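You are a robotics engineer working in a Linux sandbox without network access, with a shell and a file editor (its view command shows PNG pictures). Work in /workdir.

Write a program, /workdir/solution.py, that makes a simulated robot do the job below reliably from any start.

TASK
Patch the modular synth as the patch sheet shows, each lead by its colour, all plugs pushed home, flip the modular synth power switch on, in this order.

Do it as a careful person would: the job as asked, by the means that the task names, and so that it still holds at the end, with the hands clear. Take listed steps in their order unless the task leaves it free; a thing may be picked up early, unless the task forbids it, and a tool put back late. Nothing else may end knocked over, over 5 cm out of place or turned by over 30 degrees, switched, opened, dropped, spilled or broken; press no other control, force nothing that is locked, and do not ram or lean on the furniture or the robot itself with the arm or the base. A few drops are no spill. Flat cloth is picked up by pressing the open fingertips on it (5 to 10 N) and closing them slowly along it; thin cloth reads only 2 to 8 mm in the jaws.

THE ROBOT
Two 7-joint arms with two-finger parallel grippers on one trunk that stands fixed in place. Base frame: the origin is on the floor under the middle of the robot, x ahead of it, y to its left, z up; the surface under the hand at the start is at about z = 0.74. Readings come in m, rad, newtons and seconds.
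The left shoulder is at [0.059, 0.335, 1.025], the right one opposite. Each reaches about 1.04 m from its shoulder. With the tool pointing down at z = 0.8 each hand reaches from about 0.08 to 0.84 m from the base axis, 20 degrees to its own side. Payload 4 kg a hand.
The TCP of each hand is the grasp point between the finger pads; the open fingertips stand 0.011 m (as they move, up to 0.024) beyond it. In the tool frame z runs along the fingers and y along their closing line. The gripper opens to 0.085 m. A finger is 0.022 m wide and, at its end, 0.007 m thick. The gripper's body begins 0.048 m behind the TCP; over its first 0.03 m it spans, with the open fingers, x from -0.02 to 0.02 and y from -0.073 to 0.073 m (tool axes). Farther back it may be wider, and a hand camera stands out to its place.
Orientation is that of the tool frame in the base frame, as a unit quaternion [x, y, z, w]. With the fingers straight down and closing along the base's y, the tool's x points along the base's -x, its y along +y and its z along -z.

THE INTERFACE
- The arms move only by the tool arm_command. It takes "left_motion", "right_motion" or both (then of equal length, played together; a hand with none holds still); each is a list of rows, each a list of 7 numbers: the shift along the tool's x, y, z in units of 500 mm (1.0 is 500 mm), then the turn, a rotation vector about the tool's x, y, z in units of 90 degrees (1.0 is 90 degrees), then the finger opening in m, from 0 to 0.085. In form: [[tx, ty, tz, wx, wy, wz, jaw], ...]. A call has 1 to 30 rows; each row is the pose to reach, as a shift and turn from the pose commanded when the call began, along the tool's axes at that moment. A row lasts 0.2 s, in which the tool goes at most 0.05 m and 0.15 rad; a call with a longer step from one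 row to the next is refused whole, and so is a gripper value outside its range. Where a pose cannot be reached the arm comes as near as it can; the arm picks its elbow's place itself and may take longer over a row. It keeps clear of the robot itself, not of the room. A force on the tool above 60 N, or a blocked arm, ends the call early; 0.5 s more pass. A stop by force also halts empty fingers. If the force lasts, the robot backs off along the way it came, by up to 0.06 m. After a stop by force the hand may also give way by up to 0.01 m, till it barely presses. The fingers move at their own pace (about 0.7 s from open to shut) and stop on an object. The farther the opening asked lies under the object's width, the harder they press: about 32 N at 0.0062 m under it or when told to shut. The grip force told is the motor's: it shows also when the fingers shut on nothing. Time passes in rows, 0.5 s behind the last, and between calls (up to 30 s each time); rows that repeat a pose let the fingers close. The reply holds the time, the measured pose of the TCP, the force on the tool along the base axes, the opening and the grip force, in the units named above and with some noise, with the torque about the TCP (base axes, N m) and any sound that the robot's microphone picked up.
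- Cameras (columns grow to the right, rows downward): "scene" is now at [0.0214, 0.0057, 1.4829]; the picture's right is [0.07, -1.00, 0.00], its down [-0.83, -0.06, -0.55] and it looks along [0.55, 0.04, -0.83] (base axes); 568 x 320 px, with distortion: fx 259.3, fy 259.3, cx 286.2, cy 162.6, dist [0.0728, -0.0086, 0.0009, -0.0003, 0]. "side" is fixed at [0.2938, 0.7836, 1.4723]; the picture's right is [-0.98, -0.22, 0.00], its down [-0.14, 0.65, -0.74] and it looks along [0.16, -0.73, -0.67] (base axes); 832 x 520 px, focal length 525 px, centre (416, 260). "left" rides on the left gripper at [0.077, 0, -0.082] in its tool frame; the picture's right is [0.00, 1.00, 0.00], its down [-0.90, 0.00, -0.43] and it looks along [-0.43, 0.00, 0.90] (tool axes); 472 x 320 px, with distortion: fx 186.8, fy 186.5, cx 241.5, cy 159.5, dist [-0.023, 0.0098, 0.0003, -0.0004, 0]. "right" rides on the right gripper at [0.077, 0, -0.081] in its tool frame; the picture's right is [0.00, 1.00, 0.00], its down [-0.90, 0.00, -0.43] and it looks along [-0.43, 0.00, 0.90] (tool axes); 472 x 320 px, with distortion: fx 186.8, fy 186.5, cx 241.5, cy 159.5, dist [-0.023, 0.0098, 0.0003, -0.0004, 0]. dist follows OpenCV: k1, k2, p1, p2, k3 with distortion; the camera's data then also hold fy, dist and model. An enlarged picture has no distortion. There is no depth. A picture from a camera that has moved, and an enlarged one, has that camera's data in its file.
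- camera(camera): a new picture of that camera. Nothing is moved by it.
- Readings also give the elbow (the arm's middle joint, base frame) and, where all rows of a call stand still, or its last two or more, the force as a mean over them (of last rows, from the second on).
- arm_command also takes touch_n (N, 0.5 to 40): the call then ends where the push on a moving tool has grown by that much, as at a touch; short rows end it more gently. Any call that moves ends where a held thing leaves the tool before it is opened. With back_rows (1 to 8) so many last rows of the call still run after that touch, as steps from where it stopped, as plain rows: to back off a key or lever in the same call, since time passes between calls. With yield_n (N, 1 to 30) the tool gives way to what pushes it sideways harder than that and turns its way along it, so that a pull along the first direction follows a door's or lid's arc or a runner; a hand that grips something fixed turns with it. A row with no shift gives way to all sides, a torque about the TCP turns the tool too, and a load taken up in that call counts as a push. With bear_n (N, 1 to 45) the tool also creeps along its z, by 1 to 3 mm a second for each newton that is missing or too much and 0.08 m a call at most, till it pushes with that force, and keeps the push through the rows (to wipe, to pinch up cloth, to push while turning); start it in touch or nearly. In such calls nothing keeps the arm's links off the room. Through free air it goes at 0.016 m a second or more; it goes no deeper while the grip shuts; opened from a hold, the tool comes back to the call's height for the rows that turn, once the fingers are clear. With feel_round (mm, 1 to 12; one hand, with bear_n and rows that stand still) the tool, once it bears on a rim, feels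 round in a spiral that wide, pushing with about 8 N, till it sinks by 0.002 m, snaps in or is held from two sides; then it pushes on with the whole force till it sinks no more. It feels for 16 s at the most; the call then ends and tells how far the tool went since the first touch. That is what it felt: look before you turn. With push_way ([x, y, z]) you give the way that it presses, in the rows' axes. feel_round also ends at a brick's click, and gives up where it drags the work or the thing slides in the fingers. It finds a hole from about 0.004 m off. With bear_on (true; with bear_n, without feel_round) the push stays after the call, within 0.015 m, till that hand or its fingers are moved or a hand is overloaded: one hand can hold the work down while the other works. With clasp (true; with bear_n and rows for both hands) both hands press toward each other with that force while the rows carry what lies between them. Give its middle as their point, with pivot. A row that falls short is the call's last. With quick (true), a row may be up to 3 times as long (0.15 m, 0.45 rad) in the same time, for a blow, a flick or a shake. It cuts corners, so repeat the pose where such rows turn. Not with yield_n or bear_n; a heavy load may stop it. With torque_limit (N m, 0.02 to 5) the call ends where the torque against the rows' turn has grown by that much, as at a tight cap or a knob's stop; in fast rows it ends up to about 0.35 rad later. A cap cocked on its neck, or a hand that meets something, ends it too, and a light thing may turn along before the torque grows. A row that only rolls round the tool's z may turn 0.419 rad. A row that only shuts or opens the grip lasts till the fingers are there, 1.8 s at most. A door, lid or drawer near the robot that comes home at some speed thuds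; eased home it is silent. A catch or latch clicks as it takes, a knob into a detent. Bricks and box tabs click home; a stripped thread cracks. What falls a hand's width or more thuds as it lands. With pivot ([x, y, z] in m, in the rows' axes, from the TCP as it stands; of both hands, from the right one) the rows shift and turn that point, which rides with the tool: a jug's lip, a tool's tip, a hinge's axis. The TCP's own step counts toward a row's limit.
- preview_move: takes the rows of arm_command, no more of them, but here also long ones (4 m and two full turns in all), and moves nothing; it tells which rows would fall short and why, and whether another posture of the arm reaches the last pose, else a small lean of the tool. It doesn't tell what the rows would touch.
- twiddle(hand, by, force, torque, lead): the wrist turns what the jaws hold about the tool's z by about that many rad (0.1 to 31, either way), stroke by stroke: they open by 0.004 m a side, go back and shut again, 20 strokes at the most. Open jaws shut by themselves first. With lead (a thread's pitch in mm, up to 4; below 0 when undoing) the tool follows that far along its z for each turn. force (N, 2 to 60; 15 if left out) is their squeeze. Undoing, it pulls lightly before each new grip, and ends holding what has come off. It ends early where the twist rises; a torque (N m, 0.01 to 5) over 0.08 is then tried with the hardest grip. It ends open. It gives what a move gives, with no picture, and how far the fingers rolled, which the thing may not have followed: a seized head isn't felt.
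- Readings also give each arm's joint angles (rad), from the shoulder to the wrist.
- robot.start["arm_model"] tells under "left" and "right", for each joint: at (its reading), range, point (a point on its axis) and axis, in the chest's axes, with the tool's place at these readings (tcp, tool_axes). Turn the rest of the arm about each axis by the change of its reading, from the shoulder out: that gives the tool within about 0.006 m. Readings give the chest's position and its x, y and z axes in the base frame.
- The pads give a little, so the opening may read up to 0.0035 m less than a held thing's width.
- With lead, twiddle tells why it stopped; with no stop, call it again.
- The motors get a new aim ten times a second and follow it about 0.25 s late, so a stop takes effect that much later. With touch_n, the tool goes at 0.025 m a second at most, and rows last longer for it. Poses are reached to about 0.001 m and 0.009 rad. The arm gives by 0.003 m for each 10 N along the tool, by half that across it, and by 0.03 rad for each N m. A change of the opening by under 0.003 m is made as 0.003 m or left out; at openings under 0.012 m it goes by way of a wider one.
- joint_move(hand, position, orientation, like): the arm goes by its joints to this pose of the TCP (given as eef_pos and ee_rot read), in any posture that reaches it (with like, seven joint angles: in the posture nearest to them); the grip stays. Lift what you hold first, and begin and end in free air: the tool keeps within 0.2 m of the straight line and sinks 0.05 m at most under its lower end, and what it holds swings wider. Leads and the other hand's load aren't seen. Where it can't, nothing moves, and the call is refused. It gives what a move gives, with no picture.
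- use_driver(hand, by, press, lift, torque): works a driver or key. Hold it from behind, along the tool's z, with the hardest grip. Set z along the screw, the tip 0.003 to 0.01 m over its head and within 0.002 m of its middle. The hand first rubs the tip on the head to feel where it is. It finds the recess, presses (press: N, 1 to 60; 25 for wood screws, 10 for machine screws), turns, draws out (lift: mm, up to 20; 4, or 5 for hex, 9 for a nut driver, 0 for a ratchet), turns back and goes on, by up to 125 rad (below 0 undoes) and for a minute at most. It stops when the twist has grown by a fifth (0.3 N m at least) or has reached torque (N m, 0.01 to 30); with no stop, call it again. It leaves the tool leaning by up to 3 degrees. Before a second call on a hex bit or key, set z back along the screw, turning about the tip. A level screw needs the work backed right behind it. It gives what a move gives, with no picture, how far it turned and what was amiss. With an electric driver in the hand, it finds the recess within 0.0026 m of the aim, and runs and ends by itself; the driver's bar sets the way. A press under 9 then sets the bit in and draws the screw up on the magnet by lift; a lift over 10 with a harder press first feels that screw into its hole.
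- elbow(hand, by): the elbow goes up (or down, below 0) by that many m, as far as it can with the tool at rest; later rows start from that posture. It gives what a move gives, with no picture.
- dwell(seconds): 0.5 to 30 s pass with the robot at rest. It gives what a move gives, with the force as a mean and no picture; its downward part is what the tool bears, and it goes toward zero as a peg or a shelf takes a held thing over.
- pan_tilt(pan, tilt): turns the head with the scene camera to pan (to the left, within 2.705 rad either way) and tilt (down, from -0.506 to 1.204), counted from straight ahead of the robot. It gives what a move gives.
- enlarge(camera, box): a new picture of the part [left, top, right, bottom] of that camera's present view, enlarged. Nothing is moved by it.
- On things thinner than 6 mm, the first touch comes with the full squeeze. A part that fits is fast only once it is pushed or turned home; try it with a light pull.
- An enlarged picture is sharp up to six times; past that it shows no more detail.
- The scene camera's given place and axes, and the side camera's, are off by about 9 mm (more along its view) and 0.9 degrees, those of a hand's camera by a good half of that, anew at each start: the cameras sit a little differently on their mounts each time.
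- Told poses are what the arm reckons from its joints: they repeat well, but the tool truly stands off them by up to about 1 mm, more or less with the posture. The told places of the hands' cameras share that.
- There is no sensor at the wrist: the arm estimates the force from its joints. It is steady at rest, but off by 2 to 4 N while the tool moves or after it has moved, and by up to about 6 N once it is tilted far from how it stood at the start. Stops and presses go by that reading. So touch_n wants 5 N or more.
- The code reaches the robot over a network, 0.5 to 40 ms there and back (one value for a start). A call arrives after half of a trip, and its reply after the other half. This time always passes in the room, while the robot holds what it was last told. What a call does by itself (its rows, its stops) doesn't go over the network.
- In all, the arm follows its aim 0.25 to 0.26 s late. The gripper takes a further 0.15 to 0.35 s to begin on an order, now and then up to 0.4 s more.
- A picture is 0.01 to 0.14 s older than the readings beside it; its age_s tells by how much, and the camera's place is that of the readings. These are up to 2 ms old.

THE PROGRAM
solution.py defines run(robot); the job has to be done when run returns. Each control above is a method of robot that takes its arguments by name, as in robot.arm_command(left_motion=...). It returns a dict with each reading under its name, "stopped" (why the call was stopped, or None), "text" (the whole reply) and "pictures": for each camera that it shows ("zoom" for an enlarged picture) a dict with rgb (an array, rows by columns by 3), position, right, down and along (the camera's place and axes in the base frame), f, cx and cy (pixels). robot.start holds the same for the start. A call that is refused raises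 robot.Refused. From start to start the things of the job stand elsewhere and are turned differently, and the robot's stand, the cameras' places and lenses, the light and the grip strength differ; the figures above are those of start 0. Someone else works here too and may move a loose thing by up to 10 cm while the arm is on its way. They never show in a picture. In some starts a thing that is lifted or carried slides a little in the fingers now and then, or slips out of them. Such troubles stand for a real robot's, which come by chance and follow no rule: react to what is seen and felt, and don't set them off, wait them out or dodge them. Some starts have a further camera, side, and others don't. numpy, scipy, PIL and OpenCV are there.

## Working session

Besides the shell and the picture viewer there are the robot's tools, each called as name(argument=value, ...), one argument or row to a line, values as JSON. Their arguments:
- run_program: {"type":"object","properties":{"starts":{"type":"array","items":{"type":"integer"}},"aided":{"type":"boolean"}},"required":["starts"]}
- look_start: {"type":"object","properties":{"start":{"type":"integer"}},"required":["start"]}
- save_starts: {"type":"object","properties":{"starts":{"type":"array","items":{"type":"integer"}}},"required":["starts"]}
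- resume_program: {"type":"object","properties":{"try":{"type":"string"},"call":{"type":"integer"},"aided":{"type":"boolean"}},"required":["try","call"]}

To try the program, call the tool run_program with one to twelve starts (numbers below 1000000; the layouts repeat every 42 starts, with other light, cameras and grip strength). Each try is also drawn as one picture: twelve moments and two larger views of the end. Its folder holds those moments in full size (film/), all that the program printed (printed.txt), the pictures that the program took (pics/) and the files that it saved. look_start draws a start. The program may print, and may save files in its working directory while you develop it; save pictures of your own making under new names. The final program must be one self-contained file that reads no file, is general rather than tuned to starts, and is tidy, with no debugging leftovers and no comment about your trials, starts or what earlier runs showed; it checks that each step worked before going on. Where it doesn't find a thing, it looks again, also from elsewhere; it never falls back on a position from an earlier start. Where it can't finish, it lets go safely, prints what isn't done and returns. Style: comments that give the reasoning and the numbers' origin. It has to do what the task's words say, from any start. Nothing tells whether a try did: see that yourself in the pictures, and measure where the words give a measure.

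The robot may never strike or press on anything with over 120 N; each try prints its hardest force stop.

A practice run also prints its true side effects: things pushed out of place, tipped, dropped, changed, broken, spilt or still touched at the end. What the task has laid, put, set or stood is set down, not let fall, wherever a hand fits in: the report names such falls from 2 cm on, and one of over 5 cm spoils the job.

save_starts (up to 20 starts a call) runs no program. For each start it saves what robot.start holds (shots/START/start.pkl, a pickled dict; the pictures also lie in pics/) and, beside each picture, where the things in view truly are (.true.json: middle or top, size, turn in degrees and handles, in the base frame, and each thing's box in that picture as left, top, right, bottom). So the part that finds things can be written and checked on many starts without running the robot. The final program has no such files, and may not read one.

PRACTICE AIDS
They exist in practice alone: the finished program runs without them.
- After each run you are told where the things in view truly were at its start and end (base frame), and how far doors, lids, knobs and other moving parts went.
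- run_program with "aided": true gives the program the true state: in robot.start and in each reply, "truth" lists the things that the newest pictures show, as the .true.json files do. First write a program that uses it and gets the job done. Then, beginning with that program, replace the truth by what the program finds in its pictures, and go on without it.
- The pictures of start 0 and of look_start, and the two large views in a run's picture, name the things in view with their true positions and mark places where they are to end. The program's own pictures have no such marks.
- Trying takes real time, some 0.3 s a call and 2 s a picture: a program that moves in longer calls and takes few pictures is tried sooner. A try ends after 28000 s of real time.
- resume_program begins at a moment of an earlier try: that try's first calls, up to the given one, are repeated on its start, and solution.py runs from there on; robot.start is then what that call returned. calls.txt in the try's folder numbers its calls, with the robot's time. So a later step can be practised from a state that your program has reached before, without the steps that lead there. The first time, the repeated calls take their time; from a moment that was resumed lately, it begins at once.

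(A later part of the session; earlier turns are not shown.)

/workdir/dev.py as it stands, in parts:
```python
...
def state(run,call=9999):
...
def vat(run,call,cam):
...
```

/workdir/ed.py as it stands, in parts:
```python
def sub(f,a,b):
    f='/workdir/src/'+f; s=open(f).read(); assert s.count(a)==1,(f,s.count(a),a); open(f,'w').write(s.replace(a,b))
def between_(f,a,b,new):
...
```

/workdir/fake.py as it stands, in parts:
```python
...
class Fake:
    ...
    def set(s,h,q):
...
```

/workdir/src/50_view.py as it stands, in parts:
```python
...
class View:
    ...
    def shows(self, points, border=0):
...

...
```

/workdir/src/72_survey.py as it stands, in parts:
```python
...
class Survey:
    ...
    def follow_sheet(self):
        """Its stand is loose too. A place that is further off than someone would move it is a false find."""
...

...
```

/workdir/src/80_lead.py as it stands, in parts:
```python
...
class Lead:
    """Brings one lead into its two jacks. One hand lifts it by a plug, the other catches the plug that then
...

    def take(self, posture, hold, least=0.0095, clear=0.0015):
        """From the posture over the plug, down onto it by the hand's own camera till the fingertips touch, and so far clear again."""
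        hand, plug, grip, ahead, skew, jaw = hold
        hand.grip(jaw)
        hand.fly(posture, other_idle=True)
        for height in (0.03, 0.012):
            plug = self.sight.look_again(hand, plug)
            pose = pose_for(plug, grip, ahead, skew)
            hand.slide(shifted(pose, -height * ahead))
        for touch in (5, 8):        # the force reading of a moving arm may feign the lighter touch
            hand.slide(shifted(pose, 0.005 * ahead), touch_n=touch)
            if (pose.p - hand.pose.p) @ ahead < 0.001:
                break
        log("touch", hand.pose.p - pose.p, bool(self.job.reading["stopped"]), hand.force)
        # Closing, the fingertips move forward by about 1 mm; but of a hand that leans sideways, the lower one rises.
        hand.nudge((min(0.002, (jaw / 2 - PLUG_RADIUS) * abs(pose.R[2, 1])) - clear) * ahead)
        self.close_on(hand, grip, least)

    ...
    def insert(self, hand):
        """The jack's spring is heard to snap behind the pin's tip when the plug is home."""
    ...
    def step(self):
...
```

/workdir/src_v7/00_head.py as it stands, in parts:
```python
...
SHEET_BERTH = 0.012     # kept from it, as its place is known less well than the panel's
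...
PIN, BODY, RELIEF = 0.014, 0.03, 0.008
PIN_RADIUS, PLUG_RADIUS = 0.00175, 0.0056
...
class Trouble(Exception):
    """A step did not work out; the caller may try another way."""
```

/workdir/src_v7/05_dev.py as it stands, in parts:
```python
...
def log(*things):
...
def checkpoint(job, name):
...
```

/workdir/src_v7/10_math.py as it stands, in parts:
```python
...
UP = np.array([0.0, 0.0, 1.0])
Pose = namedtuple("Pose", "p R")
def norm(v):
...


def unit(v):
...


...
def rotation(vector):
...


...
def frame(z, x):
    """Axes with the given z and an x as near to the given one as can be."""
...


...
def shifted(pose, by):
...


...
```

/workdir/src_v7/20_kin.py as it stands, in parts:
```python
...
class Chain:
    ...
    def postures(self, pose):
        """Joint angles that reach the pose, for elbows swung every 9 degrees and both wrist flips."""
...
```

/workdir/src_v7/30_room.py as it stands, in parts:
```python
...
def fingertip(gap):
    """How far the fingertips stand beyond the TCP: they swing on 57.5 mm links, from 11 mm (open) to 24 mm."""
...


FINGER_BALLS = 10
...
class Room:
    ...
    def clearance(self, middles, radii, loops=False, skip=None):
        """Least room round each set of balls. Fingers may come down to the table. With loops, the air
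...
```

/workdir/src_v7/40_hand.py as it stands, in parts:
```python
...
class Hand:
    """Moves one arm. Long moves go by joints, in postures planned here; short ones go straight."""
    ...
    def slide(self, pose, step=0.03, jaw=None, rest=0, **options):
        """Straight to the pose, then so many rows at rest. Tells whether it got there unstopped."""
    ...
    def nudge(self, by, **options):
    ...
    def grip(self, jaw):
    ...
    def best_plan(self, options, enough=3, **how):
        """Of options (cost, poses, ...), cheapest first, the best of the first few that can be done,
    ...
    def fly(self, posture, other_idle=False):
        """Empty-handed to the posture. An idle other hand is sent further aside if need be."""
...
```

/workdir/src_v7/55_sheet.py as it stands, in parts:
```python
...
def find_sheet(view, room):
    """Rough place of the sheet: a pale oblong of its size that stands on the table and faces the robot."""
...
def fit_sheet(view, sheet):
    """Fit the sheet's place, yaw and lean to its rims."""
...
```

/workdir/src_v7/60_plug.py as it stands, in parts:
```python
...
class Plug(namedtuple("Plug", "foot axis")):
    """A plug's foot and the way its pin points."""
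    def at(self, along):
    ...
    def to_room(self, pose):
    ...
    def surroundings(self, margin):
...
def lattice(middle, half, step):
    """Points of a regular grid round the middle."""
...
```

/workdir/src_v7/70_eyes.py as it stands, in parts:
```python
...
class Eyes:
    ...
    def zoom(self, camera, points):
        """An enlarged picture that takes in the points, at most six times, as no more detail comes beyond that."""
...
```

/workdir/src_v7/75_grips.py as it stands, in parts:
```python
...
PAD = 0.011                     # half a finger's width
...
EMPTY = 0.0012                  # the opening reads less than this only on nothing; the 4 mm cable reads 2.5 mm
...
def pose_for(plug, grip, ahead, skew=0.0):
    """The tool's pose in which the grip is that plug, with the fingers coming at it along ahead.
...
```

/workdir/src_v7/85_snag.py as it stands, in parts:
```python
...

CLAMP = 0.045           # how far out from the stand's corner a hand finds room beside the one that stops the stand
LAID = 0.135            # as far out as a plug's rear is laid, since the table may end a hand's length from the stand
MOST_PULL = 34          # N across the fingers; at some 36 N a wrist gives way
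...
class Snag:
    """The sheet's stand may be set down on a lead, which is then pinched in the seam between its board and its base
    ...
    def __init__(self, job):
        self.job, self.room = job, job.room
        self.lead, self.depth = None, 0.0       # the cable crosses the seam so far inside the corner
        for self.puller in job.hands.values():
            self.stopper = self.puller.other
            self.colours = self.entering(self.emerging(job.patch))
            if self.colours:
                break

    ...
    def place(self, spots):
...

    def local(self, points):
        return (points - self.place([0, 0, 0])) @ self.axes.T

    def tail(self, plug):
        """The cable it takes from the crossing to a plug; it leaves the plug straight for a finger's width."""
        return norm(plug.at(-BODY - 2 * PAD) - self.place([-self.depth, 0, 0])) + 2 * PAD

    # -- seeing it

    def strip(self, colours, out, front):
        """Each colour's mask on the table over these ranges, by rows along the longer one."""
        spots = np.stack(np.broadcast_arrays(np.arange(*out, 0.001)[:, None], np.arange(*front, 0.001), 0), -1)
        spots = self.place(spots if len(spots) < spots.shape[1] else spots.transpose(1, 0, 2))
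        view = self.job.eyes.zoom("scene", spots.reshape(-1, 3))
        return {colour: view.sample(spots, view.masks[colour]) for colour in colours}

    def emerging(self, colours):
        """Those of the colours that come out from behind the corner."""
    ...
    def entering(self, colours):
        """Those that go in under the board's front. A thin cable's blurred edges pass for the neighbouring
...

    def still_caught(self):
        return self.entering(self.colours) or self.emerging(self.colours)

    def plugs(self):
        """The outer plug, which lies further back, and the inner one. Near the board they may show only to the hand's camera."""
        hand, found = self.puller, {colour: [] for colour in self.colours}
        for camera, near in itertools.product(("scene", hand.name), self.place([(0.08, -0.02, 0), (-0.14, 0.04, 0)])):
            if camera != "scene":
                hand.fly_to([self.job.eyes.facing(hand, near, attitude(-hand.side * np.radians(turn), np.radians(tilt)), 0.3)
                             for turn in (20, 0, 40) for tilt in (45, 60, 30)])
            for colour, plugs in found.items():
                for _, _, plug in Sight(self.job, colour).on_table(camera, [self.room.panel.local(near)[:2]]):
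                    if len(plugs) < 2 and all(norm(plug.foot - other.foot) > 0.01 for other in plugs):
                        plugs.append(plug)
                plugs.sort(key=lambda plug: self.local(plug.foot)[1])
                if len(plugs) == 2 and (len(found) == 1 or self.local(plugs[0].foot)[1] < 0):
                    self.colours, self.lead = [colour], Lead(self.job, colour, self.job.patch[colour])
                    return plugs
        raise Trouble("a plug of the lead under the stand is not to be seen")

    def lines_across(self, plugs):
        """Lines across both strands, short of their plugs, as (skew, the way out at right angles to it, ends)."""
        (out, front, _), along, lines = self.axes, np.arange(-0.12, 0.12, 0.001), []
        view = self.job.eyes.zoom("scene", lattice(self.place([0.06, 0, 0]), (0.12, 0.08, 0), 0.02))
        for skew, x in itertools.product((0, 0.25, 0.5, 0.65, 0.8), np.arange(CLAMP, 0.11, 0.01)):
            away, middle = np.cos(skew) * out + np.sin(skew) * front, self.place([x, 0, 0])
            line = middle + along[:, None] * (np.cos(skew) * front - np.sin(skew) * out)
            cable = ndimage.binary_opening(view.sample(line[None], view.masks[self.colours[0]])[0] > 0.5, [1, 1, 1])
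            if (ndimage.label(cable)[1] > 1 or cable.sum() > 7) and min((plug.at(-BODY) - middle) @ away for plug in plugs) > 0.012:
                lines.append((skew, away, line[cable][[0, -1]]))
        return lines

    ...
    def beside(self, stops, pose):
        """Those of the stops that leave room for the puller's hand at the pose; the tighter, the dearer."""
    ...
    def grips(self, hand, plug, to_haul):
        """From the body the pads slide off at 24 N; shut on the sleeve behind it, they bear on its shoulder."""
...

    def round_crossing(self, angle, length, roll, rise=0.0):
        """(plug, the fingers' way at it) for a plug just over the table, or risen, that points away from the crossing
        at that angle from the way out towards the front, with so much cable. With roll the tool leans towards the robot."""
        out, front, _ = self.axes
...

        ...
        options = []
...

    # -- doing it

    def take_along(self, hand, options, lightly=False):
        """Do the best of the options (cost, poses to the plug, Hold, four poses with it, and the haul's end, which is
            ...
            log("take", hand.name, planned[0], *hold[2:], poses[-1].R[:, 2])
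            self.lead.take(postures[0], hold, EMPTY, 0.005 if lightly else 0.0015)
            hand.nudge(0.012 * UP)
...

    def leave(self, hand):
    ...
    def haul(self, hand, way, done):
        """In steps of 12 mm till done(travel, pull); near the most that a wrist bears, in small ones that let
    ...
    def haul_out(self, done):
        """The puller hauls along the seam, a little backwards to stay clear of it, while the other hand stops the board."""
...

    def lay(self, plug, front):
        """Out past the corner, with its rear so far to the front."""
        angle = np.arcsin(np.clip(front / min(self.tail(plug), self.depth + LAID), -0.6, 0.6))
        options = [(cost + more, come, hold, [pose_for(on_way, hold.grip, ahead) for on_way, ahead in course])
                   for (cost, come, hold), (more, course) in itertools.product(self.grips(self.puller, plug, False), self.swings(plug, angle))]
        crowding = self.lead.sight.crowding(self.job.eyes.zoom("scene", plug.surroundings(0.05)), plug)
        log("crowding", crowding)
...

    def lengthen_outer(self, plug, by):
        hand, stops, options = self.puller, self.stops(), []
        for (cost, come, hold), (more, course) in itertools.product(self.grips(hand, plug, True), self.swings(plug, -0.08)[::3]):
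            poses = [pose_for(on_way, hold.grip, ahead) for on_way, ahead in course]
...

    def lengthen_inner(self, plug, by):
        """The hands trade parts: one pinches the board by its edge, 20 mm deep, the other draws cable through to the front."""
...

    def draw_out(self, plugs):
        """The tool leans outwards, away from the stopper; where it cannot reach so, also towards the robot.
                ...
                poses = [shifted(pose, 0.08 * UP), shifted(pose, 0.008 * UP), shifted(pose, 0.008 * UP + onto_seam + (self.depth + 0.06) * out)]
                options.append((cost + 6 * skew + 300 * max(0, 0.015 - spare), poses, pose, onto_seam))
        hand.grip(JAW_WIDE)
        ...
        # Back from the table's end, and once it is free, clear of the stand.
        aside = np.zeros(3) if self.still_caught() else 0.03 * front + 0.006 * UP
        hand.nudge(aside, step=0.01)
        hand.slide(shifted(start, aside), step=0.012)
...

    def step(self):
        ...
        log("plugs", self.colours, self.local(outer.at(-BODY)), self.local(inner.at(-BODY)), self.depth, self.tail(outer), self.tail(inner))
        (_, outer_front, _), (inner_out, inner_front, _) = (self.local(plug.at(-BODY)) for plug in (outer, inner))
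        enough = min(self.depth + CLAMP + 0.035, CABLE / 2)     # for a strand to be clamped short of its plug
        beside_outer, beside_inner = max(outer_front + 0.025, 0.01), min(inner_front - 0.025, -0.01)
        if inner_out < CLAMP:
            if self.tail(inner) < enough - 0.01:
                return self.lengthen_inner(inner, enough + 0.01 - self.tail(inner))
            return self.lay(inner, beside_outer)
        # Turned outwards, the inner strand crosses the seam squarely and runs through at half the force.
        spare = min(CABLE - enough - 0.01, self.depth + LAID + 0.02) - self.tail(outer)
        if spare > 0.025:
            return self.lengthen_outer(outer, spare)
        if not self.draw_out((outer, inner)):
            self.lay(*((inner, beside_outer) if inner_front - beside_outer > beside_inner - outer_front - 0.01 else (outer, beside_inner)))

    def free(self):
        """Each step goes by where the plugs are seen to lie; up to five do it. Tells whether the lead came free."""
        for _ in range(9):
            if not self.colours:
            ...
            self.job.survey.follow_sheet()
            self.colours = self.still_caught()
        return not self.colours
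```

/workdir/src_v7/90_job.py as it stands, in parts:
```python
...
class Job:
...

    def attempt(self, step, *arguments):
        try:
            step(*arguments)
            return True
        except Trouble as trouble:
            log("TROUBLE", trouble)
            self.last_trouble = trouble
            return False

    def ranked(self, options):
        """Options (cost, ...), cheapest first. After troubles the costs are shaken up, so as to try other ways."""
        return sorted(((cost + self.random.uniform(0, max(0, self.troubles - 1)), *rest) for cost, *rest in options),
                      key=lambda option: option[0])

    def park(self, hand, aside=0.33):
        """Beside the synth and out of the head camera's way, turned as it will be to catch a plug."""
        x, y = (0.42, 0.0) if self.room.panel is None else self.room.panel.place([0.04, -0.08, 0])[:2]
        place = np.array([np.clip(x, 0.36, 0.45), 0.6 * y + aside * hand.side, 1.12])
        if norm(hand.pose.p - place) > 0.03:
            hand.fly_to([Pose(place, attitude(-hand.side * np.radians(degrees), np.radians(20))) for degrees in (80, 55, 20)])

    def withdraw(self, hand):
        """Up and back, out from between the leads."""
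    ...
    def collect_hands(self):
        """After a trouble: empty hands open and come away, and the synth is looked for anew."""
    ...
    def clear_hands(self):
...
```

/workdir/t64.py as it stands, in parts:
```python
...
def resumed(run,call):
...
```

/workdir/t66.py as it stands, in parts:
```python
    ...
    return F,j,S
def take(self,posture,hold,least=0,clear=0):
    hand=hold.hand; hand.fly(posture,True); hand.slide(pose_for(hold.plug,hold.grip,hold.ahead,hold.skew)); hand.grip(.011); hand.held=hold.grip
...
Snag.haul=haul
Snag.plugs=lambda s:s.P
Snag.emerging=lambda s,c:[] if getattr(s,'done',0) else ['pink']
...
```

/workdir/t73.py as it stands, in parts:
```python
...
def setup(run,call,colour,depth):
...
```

```bash
cd /workdir && cat > v/e1.py <<'EOF'
import sys; sys.path.insert(0,'/workdir')
from ed import *
f='85_snag.py'
sub(f,'''CLAMP = 0.045           # how far out from the stand's corner a hand finds room beside the one that stops the stand
''','''CLAMP = 0.045           # how far out from the stand's corner a hand has good room beside the one that stops the stand
''')
sub(f,'''        self.lead, self.depth = None, 0.0       # the cable crosses the seam so far inside the corner
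''','''        self.lead, self.depth = None, 0.0       # the cable crosses the seam so far inside the corner
        self.found_at = self.room.sheet
''')
sub(f,'''self.colours = self.entering(self.emerging(job.patch))
''','''self.colours = self.broken(self.entering(self.emerging(job.patch)))
''')
sub(f,'''    # -- seeing it
''','''    def bearing(self, plug):
        """A plug's angle round the crossing, from the way out towards the front."""
        out, front, _ = self.local(plug.at(-BODY / 2))
        return np.arctan2(front, out + self.depth)

    # -- seeing it
''')
sub(f,'''    def still_caught(self):
''','''    def broken(self, colours):
        """Not those that are seen to run by in one piece, and only graze the corner."""
        strips = self.strip(colours, (-0.08, 0.02), (-0.05, 0.08)) if colours else {}
        pieces = {colour: ndimage.label(ndimage.binary_opening(mask > 0.5, np.ones((2, 2))))[0] for colour, mask in strips.items()}
        return [colour for colour, piece in pieces.items() if not set(piece[0]) & set(piece[-1]) - {0}]

    def still_caught(self):
''')
sub(f,'''plugs.sort(key=lambda plug: self.local(plug.foot)[1])''','''plugs.sort(key=self.bearing)''')
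sub(f,'''np.arange(CLAMP, 0.11, 0.01)):''','''np.arange(CLAMP - 0.02, 0.11, 0.01)):''')
between_(f,'''    def round_crossing(self''','''    # -- doing it''','''    def round_crossing(self, angle, length, roll, rise=0.0, lag=0.0):
        """(plug, the fingers' way at it) for a plug just over the table, or risen, at that bearing and with so much cable.
        With roll the tool leans towards the robot; with lag the plug points further back, and that lean turns outwards."""
        out, front, _ = self.axes
        way, pointing, leaning = (np.cos(a) * out + np.sin(a) * front for a in (angle, angle - lag, np.pi / 2 - lag))
        rise *= abs(np.sin(angle))
        root = self.place([-self.depth, 0, 0.006 + 0.012 * roll]) + (length - 2 * PAD) * (np.cos(rise) * way + np.sin(rise) * UP)
        ahead = -np.cos(roll) * UP - np.sin(roll) * leaning
        axis = unit(pointing - ahead * (pointing @ ahead))
        return Plug(root + (2 * PAD + BODY) * axis, axis), ahead

    def swings(self, plug, end, rises=(0.3,), lags=(0,)):
        """Options (cost, course) to take the plug round the crossing to the bearing end, over the synth if that is in the way.
        The cable keeps 8 mm of slack, so as not to drag the stand."""
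        length, options = self.tail(plug) - 0.008, []
        spots = np.linspace((self.bearing(plug), length), (end, min(length, self.depth + LAID)), 5)[1:]
        for roll, rise, lag in itertools.product((0, 0.3, 0.55), rises, lags):
            course = [self.round_crossing(*spot, roll, rise, lag) for spot in spots]
            bodies = np.array([on_way.at(np.linspace(-BODY, PIN, FINGER_BALLS)[:, None]) for on_way, _ in course])
            options.append((2 * roll + rise + 5 * lag + 300 * max(0, 0.008 - self.room.clearance(bodies, PLUG_RADIUS).min()), course))
        return options

''')
sub(f,'''self.lead.take(postures[0], hold, EMPTY, 0.005 if lightly else 0.0015)''','''self.lead.take(postures[0], hold, EMPTY, lightly)''')
sub(f,'''        options = [(cost + more, come, hold, [pose_for(on_way, hold.grip, ahead) for on_way, ahead in course])
                   for (cost, come, hold), (more, course) in itertools.product(self.grips(self.puller, plug, False), self.swings(plug, angle))]
''','''        ways = itertools.product(self.grips(self.puller, plug, False), self.swings(plug, angle, rises=(0.3, 0.8, 1.2)))
        options = [(cost + more, come, hold, [pose_for(on_way, hold.grip, ahead) for on_way, ahead in course])
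                   for (cost, come, hold), (more, course) in ways]
''')
sub(f,'''self.swings(plug, -0.08)[::3]):''','''self.swings(plug, -0.08, lags=(0, 0.5, 0.9))):''')
between_(f,'''    def lengthen_inner(self''','''    def draw_out(self''','''    def pinching(self, step):
        """Do the step while the puller pinches the board by its edge, 20 mm deep."""
        self.job.survey.follow_sheet()
        hand, (_, up, face), options = self.puller, self.room.sheet[1], []
        for skew, tilt, side in itertools.product((0, 0.07, 0.14, 0.21), np.radians((35, 20, 50)), (1, -1)):
            # Askew the arm reaches further, and the stand turns a little in the fingers.
            ahead = -np.cos(tilt) * self.axes[0] - np.sin(tilt) * up
            axes = rotation(hand.side * skew * UP) @ frame(ahead, side * np.cross(face, ahead))
            pose = Pose(self.place([-0.02, 0, 0]) + 0.045 * up - fingertip(0) * axes[:, 2], axes)
            options.append((len(options) / 2, [shifted(pose, -0.07 * axes[:, 2]), shifted(pose, -0.04 * axes[:, 2])], pose))
        planned = hand.best_plan(options, skip="sheet")
        if not planned:
            raise Trouble("the stand cannot be held")
        hand.fly(planned[1][0])
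        hand.grip(0.036)
        hand.slide(planned[2][2], step=0.015)
        hand.grip(0)
        log("pinch", hand.gap, hand.force, hand.aim.R[:, 2])
        try:
            if hand.gap > EMPTY:
                step()
        finally:
            hand.grip(0.036)
            hand.nudge(-0.07 * hand.aim.R[:, 2])

    def lengthen_inner(self, plug, by):
        """The hands trade parts: one holds the stand, the other draws cable through to the front."""
        hand, options = self.stopper, []
        for (cost, come, hold), angle in itertools.product(self.grips(hand, plug, True), np.radians((135, 150))):
            course = [self.round_crossing(angle, self.tail(plug) + more, 0.3, 0.1) for more in (-0.008,) * 4 + (by + 0.02,)]
            options.append((cost + 4 * angle, come, hold, [pose_for(on_way, hold.grip, ahead) for on_way, ahead in course]))
        if not self.take_along(hand, options):
            raise Trouble("the lead under the stand cannot be reached")
        way = unit(hand.held.to_room(hand.pose).axis * [1, 1, 0])
        self.pinching(lambda: self.haul(hand, way, lambda travel, pull: travel > by + 0.008))
        self.leave(hand)

    def put_back(self):
        """Slide the stand to where it was found."""
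        (foot, axes), (old_foot, old_axes), hand = self.room.sheet, self.found_at, self.puller
        turn = rotation(np.arcsin(np.cross(axes[0], old_axes[0])[2]) * UP)
        hand.slide(Pose([*old_foot[:2], foot[2]] + turn @ (hand.aim.p - foot), turn @ hand.aim.R), step=0.005, touch_n=15)

''')
sub(f,'''options.append((cost + 6 * skew + 300 * max(0, 0.015 - spare), poses, pose, onto_seam))''','''options.append((cost + 6 * skew + 300 * max(0, 0.015 - spare), poses, pose, onto_seam))''')
sub(f,'''        aside = np.zeros(3) if self.still_caught() else 0.03 * front + 0.006 * UP
''','''        self.colours = self.still_caught()
        aside = np.zeros(3) if self.colours else 0.03 * front + 0.006 * UP
''')
sub(f,'''(_, outer_front, _), (inner_out, inner_front, _) = (self.local(plug.at(-BODY)) for plug in (outer, inner))''',
'''outer_front, inner_front = (self.local(plug.at(-BODY))[1] for plug in (outer, inner))''')
sub(f,'''        if inner_out < CLAMP:
            if self.tail(inner) < enough - 0.01:
                return self.lengthen_inner(inner, enough + 0.01 - self.tail(inner))
            return self.lay(inner, beside_outer)
''','''        if self.bearing(inner) > np.radians(70) and self.tail(inner) < enough - 0.01:
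            return self.lengthen_inner(inner, enough + 0.01 - self.tail(inner))
        if self.bearing(inner) > np.radians(45):
            return self.lay(inner, beside_outer)
''')
between_(f,'''    def free(self):''','''        return not self.colours''','''    def attempt(self, step, *arguments):
        self.room.berth = 0
        if not self.job.attempt(step, *arguments):
            for hand in self.job.hands.values():
                hand.held = None
            self.job.collect_hands()
        self.job.clear_hands()
        self.room.berth = SHEET_BERTH
        self.job.survey.follow_sheet()

    def free(self):
        """Each step goes by where the plugs are seen to lie; up to five do it. Tells whether the lead came free."""
        for _ in range(9):
            if not self.colours:
                break
            checkpoint(self.job, "snag")  #DEV
            self.attempt(self.step)
            # The stand may end 50 mm from its place; its foot is measured to some 10 mm.
            if norm(self.room.sheet[0] - self.found_at[0]) > 0.035:
                self.attempt(self.pinching, self.put_back)
            self.colours = self.still_caught()
''')
f='80_lead.py'
sub(f,'''    def take(self, posture, hold, least=0.0095, clear=0.0015):
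        """From the posture over the plug, down onto it by the hand's own camera till the fingertips touch, and so far clear again."""
''','''    def take(self, posture, hold, least=0.0095, lightly=False):
        """From the posture over the plug, down onto it by the hand's own camera till the fingertips touch, and just clear again;
        or lightly, 5 mm clear of the table, unless what they touched was higher than that."""
''')
sub(f,'''        # Closing, the fingertips move forward''','''        clear = np.clip((hand.pose.p - pose.p) @ ahead + 0.002, 0.0015, 0.005) if lightly else 0.0015
        # Closing, the fingertips move forward''')
EOF
cat ed.py; python v/e1.py && ./build.sh && sed -n '/def free/,$p' src/85_snag.py
```

```text
def sub(f,a,b):
    f='/workdir/src/'+f; s=open(f).read(); assert s.count(a)==1,(f,s.count(a),a); open(f,'w').write(s.replace(a,b))
def between_(f,a,b,new):
    f='/workdir/src/'+f; s=open(f).read(); i=s.index(a); j=s.index(b,i) if b else len(s); open(f,'w').write(s[:i]+new+s[j:])
    def free(self):
        """Each step goes by where the plugs are seen to lie; up to five do it. Tells whether the lead came free."""
        for _ in range(9):
            if not self.colours:
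                break
            checkpoint(self.job, "snag")  #DEV
            self.attempt(self.step)
            # The stand may end 50 mm from its place; its foot is measured to some 10 mm.
            if norm(self.room.sheet[0] - self.found_at[0]) > 0.035:
                self.attempt(self.pinching, self.put_back)
            self.colours = self.still_caught()
        return not self.colours
```

```bash
cd /workdir && export OMP_NUM_THREADS=1; cat t64.py | head -40; cat > t74.py <<'EOF'
from t73 import *
import time
G=Snag.free.__globals__
G['log']=lambda *a:print('  ',*[np.round(x,3) if isinstance(x,(float,np.ndarray)) else x for x in a])
class Done(Exception): pass
def take(self,posture,hold,*a): raise Done
Lead.take=take
for a in (('056_start3',75,'pink',.032),('056_start3',149,'pink',.03),('056_start23',139,'pink',.088),('056_start38',135,'purple',.048)):
    F,j,S,P=setup(*a); P.sort(key=S.bearing); S.plugs=lambda:P; print(a); t=time.time()
    j.survey.follow_sheet=lambda:None
    Hand.fly=lambda *a,**k:take(0,0,0)
    try: S.step()
    except Done: print('  planned',round(time.time()-t))
    except Trouble as e: print('  TROUBLE',e)
EOF
python t74.py 2>&1 | tail -40
```

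```text
from fake import *
import dev
def resumed(run,call):
    st=state(run,call); F=Fake(0); F.start=dict(F.start,**st['reading']); F.r=dict(F.start)
    F.C={n:Chain(F.start['arm_model'][n],np.array(F.start['chest position']),np.array(F.start['chest axes'])) for n in('left','right')}
    j=Job(F); j.room.panel=Panel(*st['panel']); j.room.sheet=st['sheet']; j.room.plugged=st['plugged']; j.patch=st['patch']
    return F,j
if __name__=='__main__':
  for run,call,plug in(('052_start203',203,Plug(np.array([ 0.2738, -0.013 ,  0.7462]),unit([-0.0277,  0.9996, -0.0001]))),('052_start197',691,Plug(np.array([0.3841, 0.0683, 0.7462]),unit([ 0.0212, -0.9998, -0.0003])))):
    F,j=resumed(run,call)
    for h in j.hands.values(): j.park(h)
    c='blue' if '203' in run else 'yellow'
    L=Lead(j,c,j.patch[c]); L.sight.find_loose=lambda:[(0,plug)]
    q,hold=L.choose_pick(); h=hold.hand
    print(h.name,q,h.q,'room',h.room_round(q[None]),h.room_round(q[None],alone=True),h.room_round(q[None],loops=True,alone=True),[h.way_to(q) is not None for _ in range(3)])
('056_start3', 75, 'pink', 0.032)
   plugs ['pink'] [ 0.028 -0.045  0.003] [0.127 0.012 0.003] 0.032 0.076 0.165
   crowding 0.0687012
  TROUBLE the lead under the stand cannot be reached
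('056_start3', 149, 'pink', 0.03)
   plugs ['pink'] [ 0.023 -0.045  0.003] [ 0.137 -0.043  0.003] 0.03 0.071 0.176
   crowding 0.05207037
   take left 8.172 Plug(foot=array([0.019 , 0.    , 0.0199]), axis=array([1., 0., 0.])) [ 0.267 -0.127 -0.955] 0 0.022 [ 0.295 -0.009 -0.955]
  planned 1
('056_start23', 139, 'pink', 0.088)
   plugs ['pink'] [ 0.042 -0.077  0.003] [ 0.04  -0.001  0.003] 0.088 0.151 0.129
   crowding 0.061664324
   take left 7.396 Plug(foot=array([0.0163, 0.    , 0.0169]), axis=array([ 0.9063,  0.    , -0.4226])) [-0. -0. -1.] -0.55 0.034 [ 0.28  -0.369 -0.887]
  planned 1
('056_start38', 135, 'purple', 0.048)
   plugs ['purple'] [0.105 0.024 0.003] [0.009 0.103 0.003] 0.048 0.156 0.123
   crowding 0.31212613
   take left 1.066 Plug(foot=array([0.019 , 0.    , 0.0199]), axis=array([1., 0., 0.])) [ 0. -0. -1.] 0 0.022 [-0.  0. -1.]
  planned 3
```

```bash
cd /workdir && export OMP_NUM_THREADS=1; cat > t75.py <<'EOF'
from t73 import *
F,j,S,P=setup('056_start3',75,'pink',.032); P.sort(key=S.bearing); plug=P[0]; hand=S.puller
print(S.place([0,0,0]).round(3),S.axes.round(2),(plug.axis@S.axes.T).round(2))
stops=S.stops(); print('stops',[(round(c,1),(p[-1].R[:,2]@S.axes.T).round(2)) for c,p in stops])
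G=S.grips(hand,plug,True)
for c,come,hold in G:
    print('grip',round(c,1),hold.grip.axis.round(2),hold.grip.foot.round(3),hold.skew,(come[1].R[:,2]@S.axes.T).round(2))
    for roll,lag in itertools.product((0,.3,.55),(0,.5,.9,1.3)):
        course=[S.round_crossing(a,.068,roll,.3,lag) for a in np.linspace(S.bearing(plug),-.08,5)[1:]]
        poses=[pose_for(w,hold.grip,a) for w,a in course]
        b=min((s[0] for s in S.beside(stops,poses[-1])),default=99)
        r=[len(hand.chain.postures(p)) for p in poses+[shifted(poses[-1],.05*S.axes[0]),shifted(poses[-1],.1*S.axes[0])]]
        if b<99 or min(r): print('     ',roll,lag,round(b,1),r,(poses[-1].R[:,2]@S.axes.T).round(2))
EOF
python t75.py 2>&1 | tail -60
```

```text
[0.817 0.212 0.743] [[ 0.14  0.99 -0.  ]
 [-0.99  0.14  0.  ]
 [ 0.    0.    1.  ]] [ 0.89 -0.45  0.  ]
stops [(np.float64(5.7), array([ 0.41, -0.71, -0.57])), (np.float64(5.6), array([ 0.45, -0.78, -0.42]))]
grip 14 [1. 0. 0.] [0.019 0.    0.02 ] 0 [-0.13 -0.26 -0.96]
      0.3 0 99 [61, 67, 69, 69, 70, 66] [ 0.   -0.3  -0.96]
      0.3 0.5 99 [40, 40, 56, 64, 56, 57] [-0.14 -0.26 -0.96]
      0.55 0 99 [75, 75, 75, 75, 76, 74] [ 0.   -0.52 -0.85]
      0.55 0.5 99 [55, 56, 57, 62, 57, 51] [-0.25 -0.46 -0.85]
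grip 15 [-1.  0.  0.] [-0.019  0.     0.02 ] 0 [-0.13 -0.26 -0.96]
      0.3 0 99 [61, 67, 69, 69, 70, 66] [ 0.   -0.3  -0.96]
      0.3 0.5 99 [40, 40, 56, 64, 56, 57] [-0.14 -0.26 -0.96]
      0.55 0 99 [75, 75, 75, 75, 76, 74] [ 0.   -0.52 -0.85]
      0.55 0.5 99 [55, 56, 57, 62, 57, 51] [-0.25 -0.46 -0.85]
```

```bash
cd /workdir && export OMP_NUM_THREADS=1; cat > t76.py <<'EOF'
from t73 import *
G=Snag.free.__globals__
G['log']=lambda *a:print('     ',*[np.round(x,3) if isinstance(x,(float,np.ndarray)) else x for x in a]) if a[0]=='take' else None
class Done(Exception): pass
def take(self,posture,hold,*a): raise Done
Lead.take=take
for a in (('056_start3',75,'pink',.032),('056_start3',149,'pink',.03)):
  F,j,S,P=setup(*a); P.sort(key=S.bearing); foot,axes=j.room.sheet; S.lay=lambda *a:print('      no option')
  print(a,'corner',S.place([0,0,0]).round(3),'panel-local',j.room.panel.local(S.place([0,0,0])).round(3),j.room.panel.local(S.place([-.42,0,0])).round(3))
  for d in (0,.015,.03,.045,.06):
    j.room.sheet=(foot+[-d,0,0],axes); p=Plug(P[0].foot+[-d,0,0],P[0].axis); print('  ',d,len(S.stops()),len(S.grips(S.puller,p,True)))
    try: S.lengthen_outer(p,.08)
    except Done: pass
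EOF
python t76.py 2>&1 | tail -60
```

```text
('056_start3', 75, 'pink', 0.032) corner [0.817 0.212 0.743] panel-local [-0.244  0.318 -0.059] [ 0.172  0.262 -0.059]
   0 2 2
      no option
   0.015 3 2
      no option
   0.03 4 2
      no option
   0.045 5 2
      no option
   0.06 5 2
      no option
('056_start3', 149, 'pink', 0.03) corner [0.769 0.207 0.743] panel-local [-0.24   0.27  -0.059] [ 0.18   0.258 -0.059]
   0 6 2
      no option
   0.015 7 4
      take left 25.827 Plug(foot=array([0.0163, 0.    , 0.0169]), axis=array([ 0.9063,  0.    , -0.4226])) [ 0.267 -0.127 -0.955] 0 0.022 [ 0.223 -0.429 -0.875]
   0.03 9 8
      take left 22.811 Plug(foot=array([0.0126, 0.    , 0.0154]), axis=array([ 0.6428,  0.    , -0.766 ])) [-0. -0. -1.] -0.55 0.034 [ 0.267 -0.773 -0.575]
   0.045 9 8
      take left 21.919 Plug(foot=array([0.0126, 0.    , 0.0154]), axis=array([ 0.6428,  0.    , -0.766 ])) [-0. -0. -1.] -0.55 0.034 [ 0.267 -0.773 -0.575]
   0.06 11 10
      take left 21.542 Plug(foot=array([0.0126, 0.    , 0.0154]), axis=array([ 0.6428,  0.    , -0.766 ])) [-0. -0. -1.] -0.55 0.034 [ 0.267 -0.773 -0.575]
```

```bash
cd /workdir && cat > v/e2.py <<'EOF'
import sys; sys.path.insert(0,'/workdir')
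from ed import *
f='85_snag.py'
between_(f,'''    def lay(self, plug, front):''','''    def pinching(self''','''    def take_round(self, plug, bearing, onward=0.0):
        """Lay the plug at that bearing, or so much further to the front."""
        hand, onward, options = self.puller, onward * self.axes[1], []
        for (cost, come, hold), (more, course) in itertools.product(self.grips(hand, plug, False), self.swings(plug, bearing, (0.3, 0.8, 1.2))):
            poses = [pose_for(on_way, hold.grip, ahead) for on_way, ahead in course]
            options.append((cost + more, come, hold, poses + [shifted(poses[-1], onward)]))
        crowding = self.lead.sight.crowding(self.job.eyes.zoom("scene", plug.surroundings(0.05)), plug)
        log("crowding", crowding)
        if not self.take_along(hand, options, crowding > 0.14):
            raise Trouble("the lead under the stand cannot be reached")
        hand.nudge(onward, step=0.008)
        self.leave(hand)

    def lay(self, plug, front):
        """Out past the corner, with its rear so far to the front."""
        self.take_round(plug, np.arcsin(np.clip(front / min(self.tail(plug), self.depth + LAID), -0.6, 0.6)))

    def lengthen_outer(self, plug, by):
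        """Tells whether it could be reached."""
        hand, stops, options = self.puller, self.stops(), []
        for (cost, come, hold), (more, course) in itertools.product(self.grips(hand, plug, True), self.swings(plug, -0.08)):
            poses = [pose_for(on_way, hold.grip, ahead) for on_way, ahead in course]
            more += min((stop[0] for stop in self.beside(stops, poses[-1])), default=np.inf)
            if more < np.inf:
                options.append((cost + more, come, hold, poses + [shifted(poses[-1], (by + 0.03) * self.axes[0])]))
        if not self.take_along(hand, options):
            return False
        self.haul_out(lambda travel, pull: travel > by + 0.015)     # the slack and the stop's play come first
        self.leave(hand)
        return True

''')
between_(f,'''    def round_crossing(self''','''    # -- doing it''','''    def round_crossing(self, bearing, length, roll, rise=0.0):
        """(plug, the fingers' way at it) for a plug just over the table, or risen, that points away from the crossing
        at that bearing, with so much cable. With roll the tool leans towards the robot."""
        out, front, _ = self.axes
        way, rise = np.cos(bearing) * out + np.sin(bearing) * front, rise * abs(np.sin(bearing))
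        root = self.place([-self.depth, 0, 0.006 + 0.012 * roll]) + (length - 2 * PAD) * (np.cos(rise) * way + np.sin(rise) * UP)
        ahead = -np.cos(roll) * UP - np.sin(roll) * front
        axis = unit(way - ahead * (way @ ahead))
        return Plug(root + (2 * PAD + BODY) * axis, axis), ahead

    def swings(self, plug, end, rises=(0.3,)):
        """Options (cost, course) to take the plug round the crossing to the bearing end, over the synth if that is in the way.
        The cable keeps 8 mm of slack, so as not to drag the stand."""
        length, options = self.tail(plug) - 0.008, []
        spots = np.linspace((self.bearing(plug), length), (end, min(length, self.depth + LAID)), 5)[1:]
        for roll, rise in itertools.product((0, 0.3, 0.55), rises):
            course = [self.round_crossing(*spot, roll, rise) for spot in spots]
            bodies = np.array([on_way.at(np.linspace(-BODY, PIN, FINGER_BALLS)[:, None]) for on_way, _ in course])
            options.append((2 * roll + rise + 300 * max(0, 0.008 - self.room.clearance(bodies, PLUG_RADIUS).min()), course))
        return options

''')
sub(f,'''        if spare > 0.025:
            return self.lengthen_outer(outer, spare)
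        if not self.draw_out((outer, inner)):
''','''        if spare > 0.025:
            if self.lengthen_outer(outer, spare):
                return
            if self.room.panel.local(self.place([0, 0, 0]))[1] > 0.25:      # room enough behind the synth
                return self.take_round(inner, 1.3, 0.1)     # tows the corner nearer
            self.lay(outer, 0.035)      # pointing more to the front, it can be taken with the tool leaning away from the stopper
        elif not self.draw_out((outer, inner)):
''')
between_(f,'''    def free(self):''',None,'''    def keep_stand(self, within):
        if norm(self.room.sheet[0] - self.found_at[0]) > within:
            self.attempt(self.pinching, self.put_back)

    def free(self):
        """Each step goes by where the plugs are seen to lie; up to six do it."""
        for _ in range(10):
            if not self.colours:
                break
            checkpoint(self.job, "snag")  #DEV
            self.attempt(self.step)
            self.keep_stand(0.07)       # from the table's end
            self.colours = self.still_caught()
        self.keep_stand(0.035)          # it may end 50 mm from its place, which is measured to some 10 mm


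''')
EOF
python v/e2.py && ./build.sh && export OMP_NUM_THREADS=1 && python t74.py 2>&1 | cut -c1-200 | head -8
cat > t77.py <<'EOF'
from t70 import *
import glob,os
from td import snag_at
# broken() on the first snag look of real runs
for run in sys.argv[1:]:
    L=[l.split() for l in open(f'runs/{run}/log.txt')]
    em=[l for l in L if l[3:4]==['emerging']]; cr=[l for l in L if l[3:4]==['crossing']]
    if not cr: print(run,'none'); continue
    c=int(cr[0][1][1:]); F,j=resumed(run,c)
    sh=[l for l in L if l[3:4]==['sheet'] and int(l[1][1:])<=c][-1]; k=int(sh[1][1:])
    j.eyes.mounts=state(run,c)['mounts']
    j.room.sheet=fit_sheet(vat(run,k,'scene'),find_sheet(vat(run,k-1,'scene'),j.room))
    S=Snag.__new__(Snag); S.job,S.room=j,j.room; S.puller=j.hands['left']; v=vat(run,k,'scene')
    views=[vat(run,q,'scene') for q in (k,c,c+1)]
    out=[]
    for v in views:
        j.eyes.zoom=lambda *a:v
        out.append((round(float(v.shows(S.place(lattice(np.array([-.03,.015,0]),(.05,.065,0),.01))).mean()),2),S.broken(['pink','purple'])))
    print(run,c,' '.join(cr[0][4:]),out)
EOF
python t77.py 056_start{3,8,19,23,38,199,35,11}
```

```text
('056_start3', 75, 'pink', 0.032)
   plugs ['pink'] [ 0.028 -0.045  0.003] [0.127 0.012 0.003] 0.032 0.076 0.165
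   crowding 0.008215565
   take left 2.674 Plug(foot=array([0.0163, 0.    , 0.0321]), axis=array([0.9063, 0.    , 0.4226])) [ 0.  0. -1.] 0 0.022 [-0.103  0.133 -0.986]
  planned 2
('056_start3', 149, 'pink', 0.03)
   plugs ['pink'] [ 0.023 -0.045  0.003] [ 0.137 -0.043  0.003] 0.03 0.071 0.176
   crowding 0.0021548085
056_start3 44 ['red', 'pink'] 0.033 [(0.69, ['pink', 'purple']), (1.0, ['pink', 'purple']), (1.0, ['pink', 'purple'])]
056_start8 44 ['pink'] 0.016 [(0.83, ['pink', 'purple']), (1.0, ['pink', 'purple']), (1.0, ['pink', 'purple'])]
056_start19 44 ['red', 'pink'] 0.04 [(0.85, ['pink', 'purple']), (1.0, ['pink', 'purple']), (1.0, ['pink', 'purple'])]
056_start23 44 ['pink'] 0.087 [(0.74, ['pink', 'purple']), (1.0, ['pink', 'purple']), (1.0, ['pink', 'purple'])]
056_start38 44 ['purple', 'pink'] 0.046 [(0.69, ['pink', 'purple']), (1.0, ['pink', 'purple']), (1.0, ['pink', 'purple'])]
056_start199 44 ['pink'] 0.005 [(0.73, ['purple']), (1.0, ['purple']), (1.0, ['purple'])]
056_start35 44 ['purple', 'pink'] 0.005 [(0.79, ['pink']), (1.0, ['pink']), (1.0, ['pink'])]
056_start11 44 ['purple'] 0.005 [(0.62, ['pink']), (1.0, []), (1.0, [])]
```

```bash
cd /workdir && cat > v/e3.py <<'EOF'
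import sys; sys.path.insert(0,'/workdir')
from ed import *
f='85_snag.py'
between_(f,'''    def broken(self''','''    def still_caught''','''    def grazes(self, colours):
        """Whether the cable is seen to run by the corner in one piece."""
        mask = np.max(list(self.strip(colours, (-0.08, 0.02), (-0.05, 0.08)).values()), 0)
        pieces = ndimage.label(ndimage.binary_opening(mask > 0.5, np.ones((2, 2))))[0]
        return bool(set(pieces[0]) & set(pieces[-1]) - {0})

''')
sub(f,'''            self.colours = self.broken(self.entering(self.emerging(job.patch)))
            if self.colours:
                break
''','''            self.colours = self.entering(self.emerging(job.patch))
            if self.colours and not self.grazes(self.colours):
                break
            self.colours = []
''')
EOF
python v/e3.py && ./build.sh && export OMP_NUM_THREADS=1 && sed -i "s/S.broken(\['pink','purple'\])/S.grazes(eval(' '.join(cr[0][4:-1])))/" t77.py && python t77.py 056_start{3,8,19,23,38,199,35,11}; sed -i 's/^Snag.plugs=/Snag.grazes=lambda s,c:False\nSnag.plugs=/; s/def take(self,posture,hold,least=0,clear=0)/def take(self,posture,hold,*a)/' t66.py; python t66.py 3 23 2>&1 | cut -c1-170 | tail -40
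```

```text
056_start3 44 ['red', 'pink'] 0.033 [(0.69, False), (1.0, False), (1.0, False)]
056_start8 44 ['pink'] 0.016 [(0.83, False), (1.0, False), (1.0, False)]
056_start19 44 ['red', 'pink'] 0.04 [(0.85, False), (1.0, False), (1.0, False)]
056_start23 44 ['pink'] 0.087 [(0.74, False), (1.0, False), (1.0, False)]
056_start38 44 ['purple', 'pink'] 0.046 [(0.69, False), (1.0, False), (1.0, False)]
056_start199 44 ['pink'] 0.005 [(0.73, True), (1.0, True), (1.0, True)]
056_start35 44 ['purple', 'pink'] 0.005 [(0.79, True), (1.0, True), (1.0, True)]
056_start11 44 ['purple'] 0.005 [(0.62, True), (1.0, True), (1.0, True)]
   plugs ['pink'] [-0.001 -0.024  0.004] [0.006 0.244 0.004] 0.036 0.045 0.248
   take left 2.362 (array([0.016, 0.   , 0.032]), array([0.91, 0.  , 0.42])) [ 0. -0. -1.] 0 0.022 [ 0.301  0.384 -0.873]
   plugs ['pink'] [-0.001 -0.024  0.004] [0.135 0.01  0.004] 0.036 0.045 0.171
   take left 7.529 (array([0.007, 0.   , 0.039]), array([0.64, 0.  , 0.77])) [-0. -0. -1.] 0.3 0.029 [-0.249  0.274 -0.929]
   plugs ['pink'] [-0.004 -0.023  0.004] [0.006 0.244 0.004] 0.036 0.043 0.248
   take left 2.362 (array([0.016, 0.   , 0.032]), array([0.91, 0.  , 0.42])) [ 0. -0. -1.] 0 0.022 [ 0.301  0.384 -0.873]
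   plugs ['pink'] [-0.004 -0.023  0.004] [0.135 0.01  0.004] 0.036 0.043 0.171
   take left 7.529 (array([0.007, 0.   , 0.039]), array([0.64, 0.  , 0.77])) [-0. -0. -1.] 0.3 0.029 [-0.249  0.274 -0.929]
   plugs ['pink'] [-0.005 -0.023  0.004] [0.006 0.244 0.004] 0.036 0.042 0.248
   take left 2.362 (array([0.016, 0.   , 0.032]), array([0.91, 0.  , 0.42])) [ 0. -0. -1.] 0 0.022 [ 0.301  0.384 -0.873]
   plugs ['pink'] [-0.005 -0.023  0.004] [0.135 0.01  0.004] 0.036 0.042 0.171
   take left 7.529 (array([0.007, 0.   , 0.039]), array([0.64, 0.  , 0.77])) [-0. -0. -1.] 0.3 0.029 [-0.249  0.274 -0.929]
   plugs ['pink'] [-0.006 -0.023  0.004] [0.006 0.244 0.004] 0.036 0.042 0.248
   take left 2.362 (array([0.016, 0.   , 0.032]), array([0.91, 0.  , 0.42])) [ 0. -0. -1.] 0 0.022 [ 0.301  0.384 -0.873]
   plugs ['pink'] [-0.006 -0.023  0.004] [0.135 0.01  0.004] 0.036 0.042 0.171
   take left 7.529 (array([0.007, 0.   , 0.039]), array([0.64, 0.  , 0.77])) [-0. -0. -1.] 0.3 0.029 [-0.249  0.274 -0.929]
True False 20 s cpu 290
== 23
   plugs ['pink'] [ 0.1   -0.075  0.004] [-0.16   0.035  0.004] 0.086 0.201 0.082
   take right 17.692 (array([0.044, 0.   , 0.02 ]), array([1., 0., 0.])) [ 0.286 -0.076 -0.955] 0 0.022 [ 0.294  0.026 -0.955]
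   pinch 0.008 [0. 0. 0.] [ 0.047 -0.954 -0.296]
   plugs ['pink'] [ 0.049 -0.061  0.004] [-0.211  0.068  0.004] 0.086 0.148 0.143
   take left 5.152 (array([0.016, 0.   , 0.032]), array([0.91, 0.  , 0.42])) [ 0.  0. -1.] 0 0.022 [ 0.202  0.441 -0.874]
   plugs ['pink'] [ 0.049 -0.061  0.004] [0.048 0.009 0.004] 0.086 0.148 0.134
   take left 6.215 (array([0.016, 0.   , 0.017]), array([ 0.91,  0.  , -0.42])) [-0. -0. -1.] -0.3 0.029 [ 0.264 -0.399 -0.878]
   plugs ['pink'] [ 0.053 -0.015  0.004] [0.048 0.009 0.004] 0.086 0.14 0.134
   take left 0.591 (array([0.016, 0.   , 0.017]), array([ 0.91,  0.  , -0.42])) [ 0. -0. -1.] 0 0.022 [ 0.07  -0.417 -0.906]
   plugs ['pink'] [ 0.053 -0.015  0.004] [0.04  0.01  0.004] 0.086 0.14 0.126
   take left 0.587 (array([0.016, 0.   , 0.017]), array([ 0.91,  0.  , -0.42])) [ 0. -0. -1.] 0 0.022 [ 0.072 -0.416 -0.906]
   plugs ['pink'] [ 0.053 -0.015  0.004] [0.032 0.01  0.004] 0.086 0.14 0.118
   take left 0.587 (array([0.016, 0.   , 0.017]), array([ 0.91,  0.  , -0.42])) [ 0. -0. -1.] 0 0.022 [ 0.074 -0.416 -0.906]
   plugs ['pink'] [ 0.053 -0.015  0.004] [0.024 0.01  0.004] 0.086 0.14 0.11
   take left 0.587 (array([0.016, 0.   , 0.017]), array([ 0.91,  0.  , -0.42])) [ 0. -0. -1.] 0 0.022 [ 0.077 -0.416 -0.906]
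   plugs ['pink'] [ 0.053 -0.015  0.004] [0.016 0.01  0.004] 0.086 0.14 0.102
   take left 0.77 (array([0.016, 0.   , 0.017]), array([ 0.91,  0.  , -0.42])) [ 0. -0. -1.] 0 0.022 [ 0.08  -0.415 -0.906]
   plugs ['pink'] [ 0.053 -0.015  0.004] [0.008 0.01  0.004] 0.086 0.14 0.094
   take left 1.612 (array([0.016, 0.   , 0.017]), array([ 0.91,  0.  , -0.42])) [ 0. -0. -1.] 0 0.022 [ 0.084 -0.414 -0.906]
   plugs ['pink'] [ 0.053 -0.015  0.004] [-0.     0.009  0.004] 0.086 0.14 0.086
   take left 2.237 (array([0.016, 0.   , 0.017]), array([ 0.91,  0.  , -0.42])) [ 0. -0. -1.] 0 0.022 [ 0.088 -0.413 -0.906]
True False 27 s cpu 235
```

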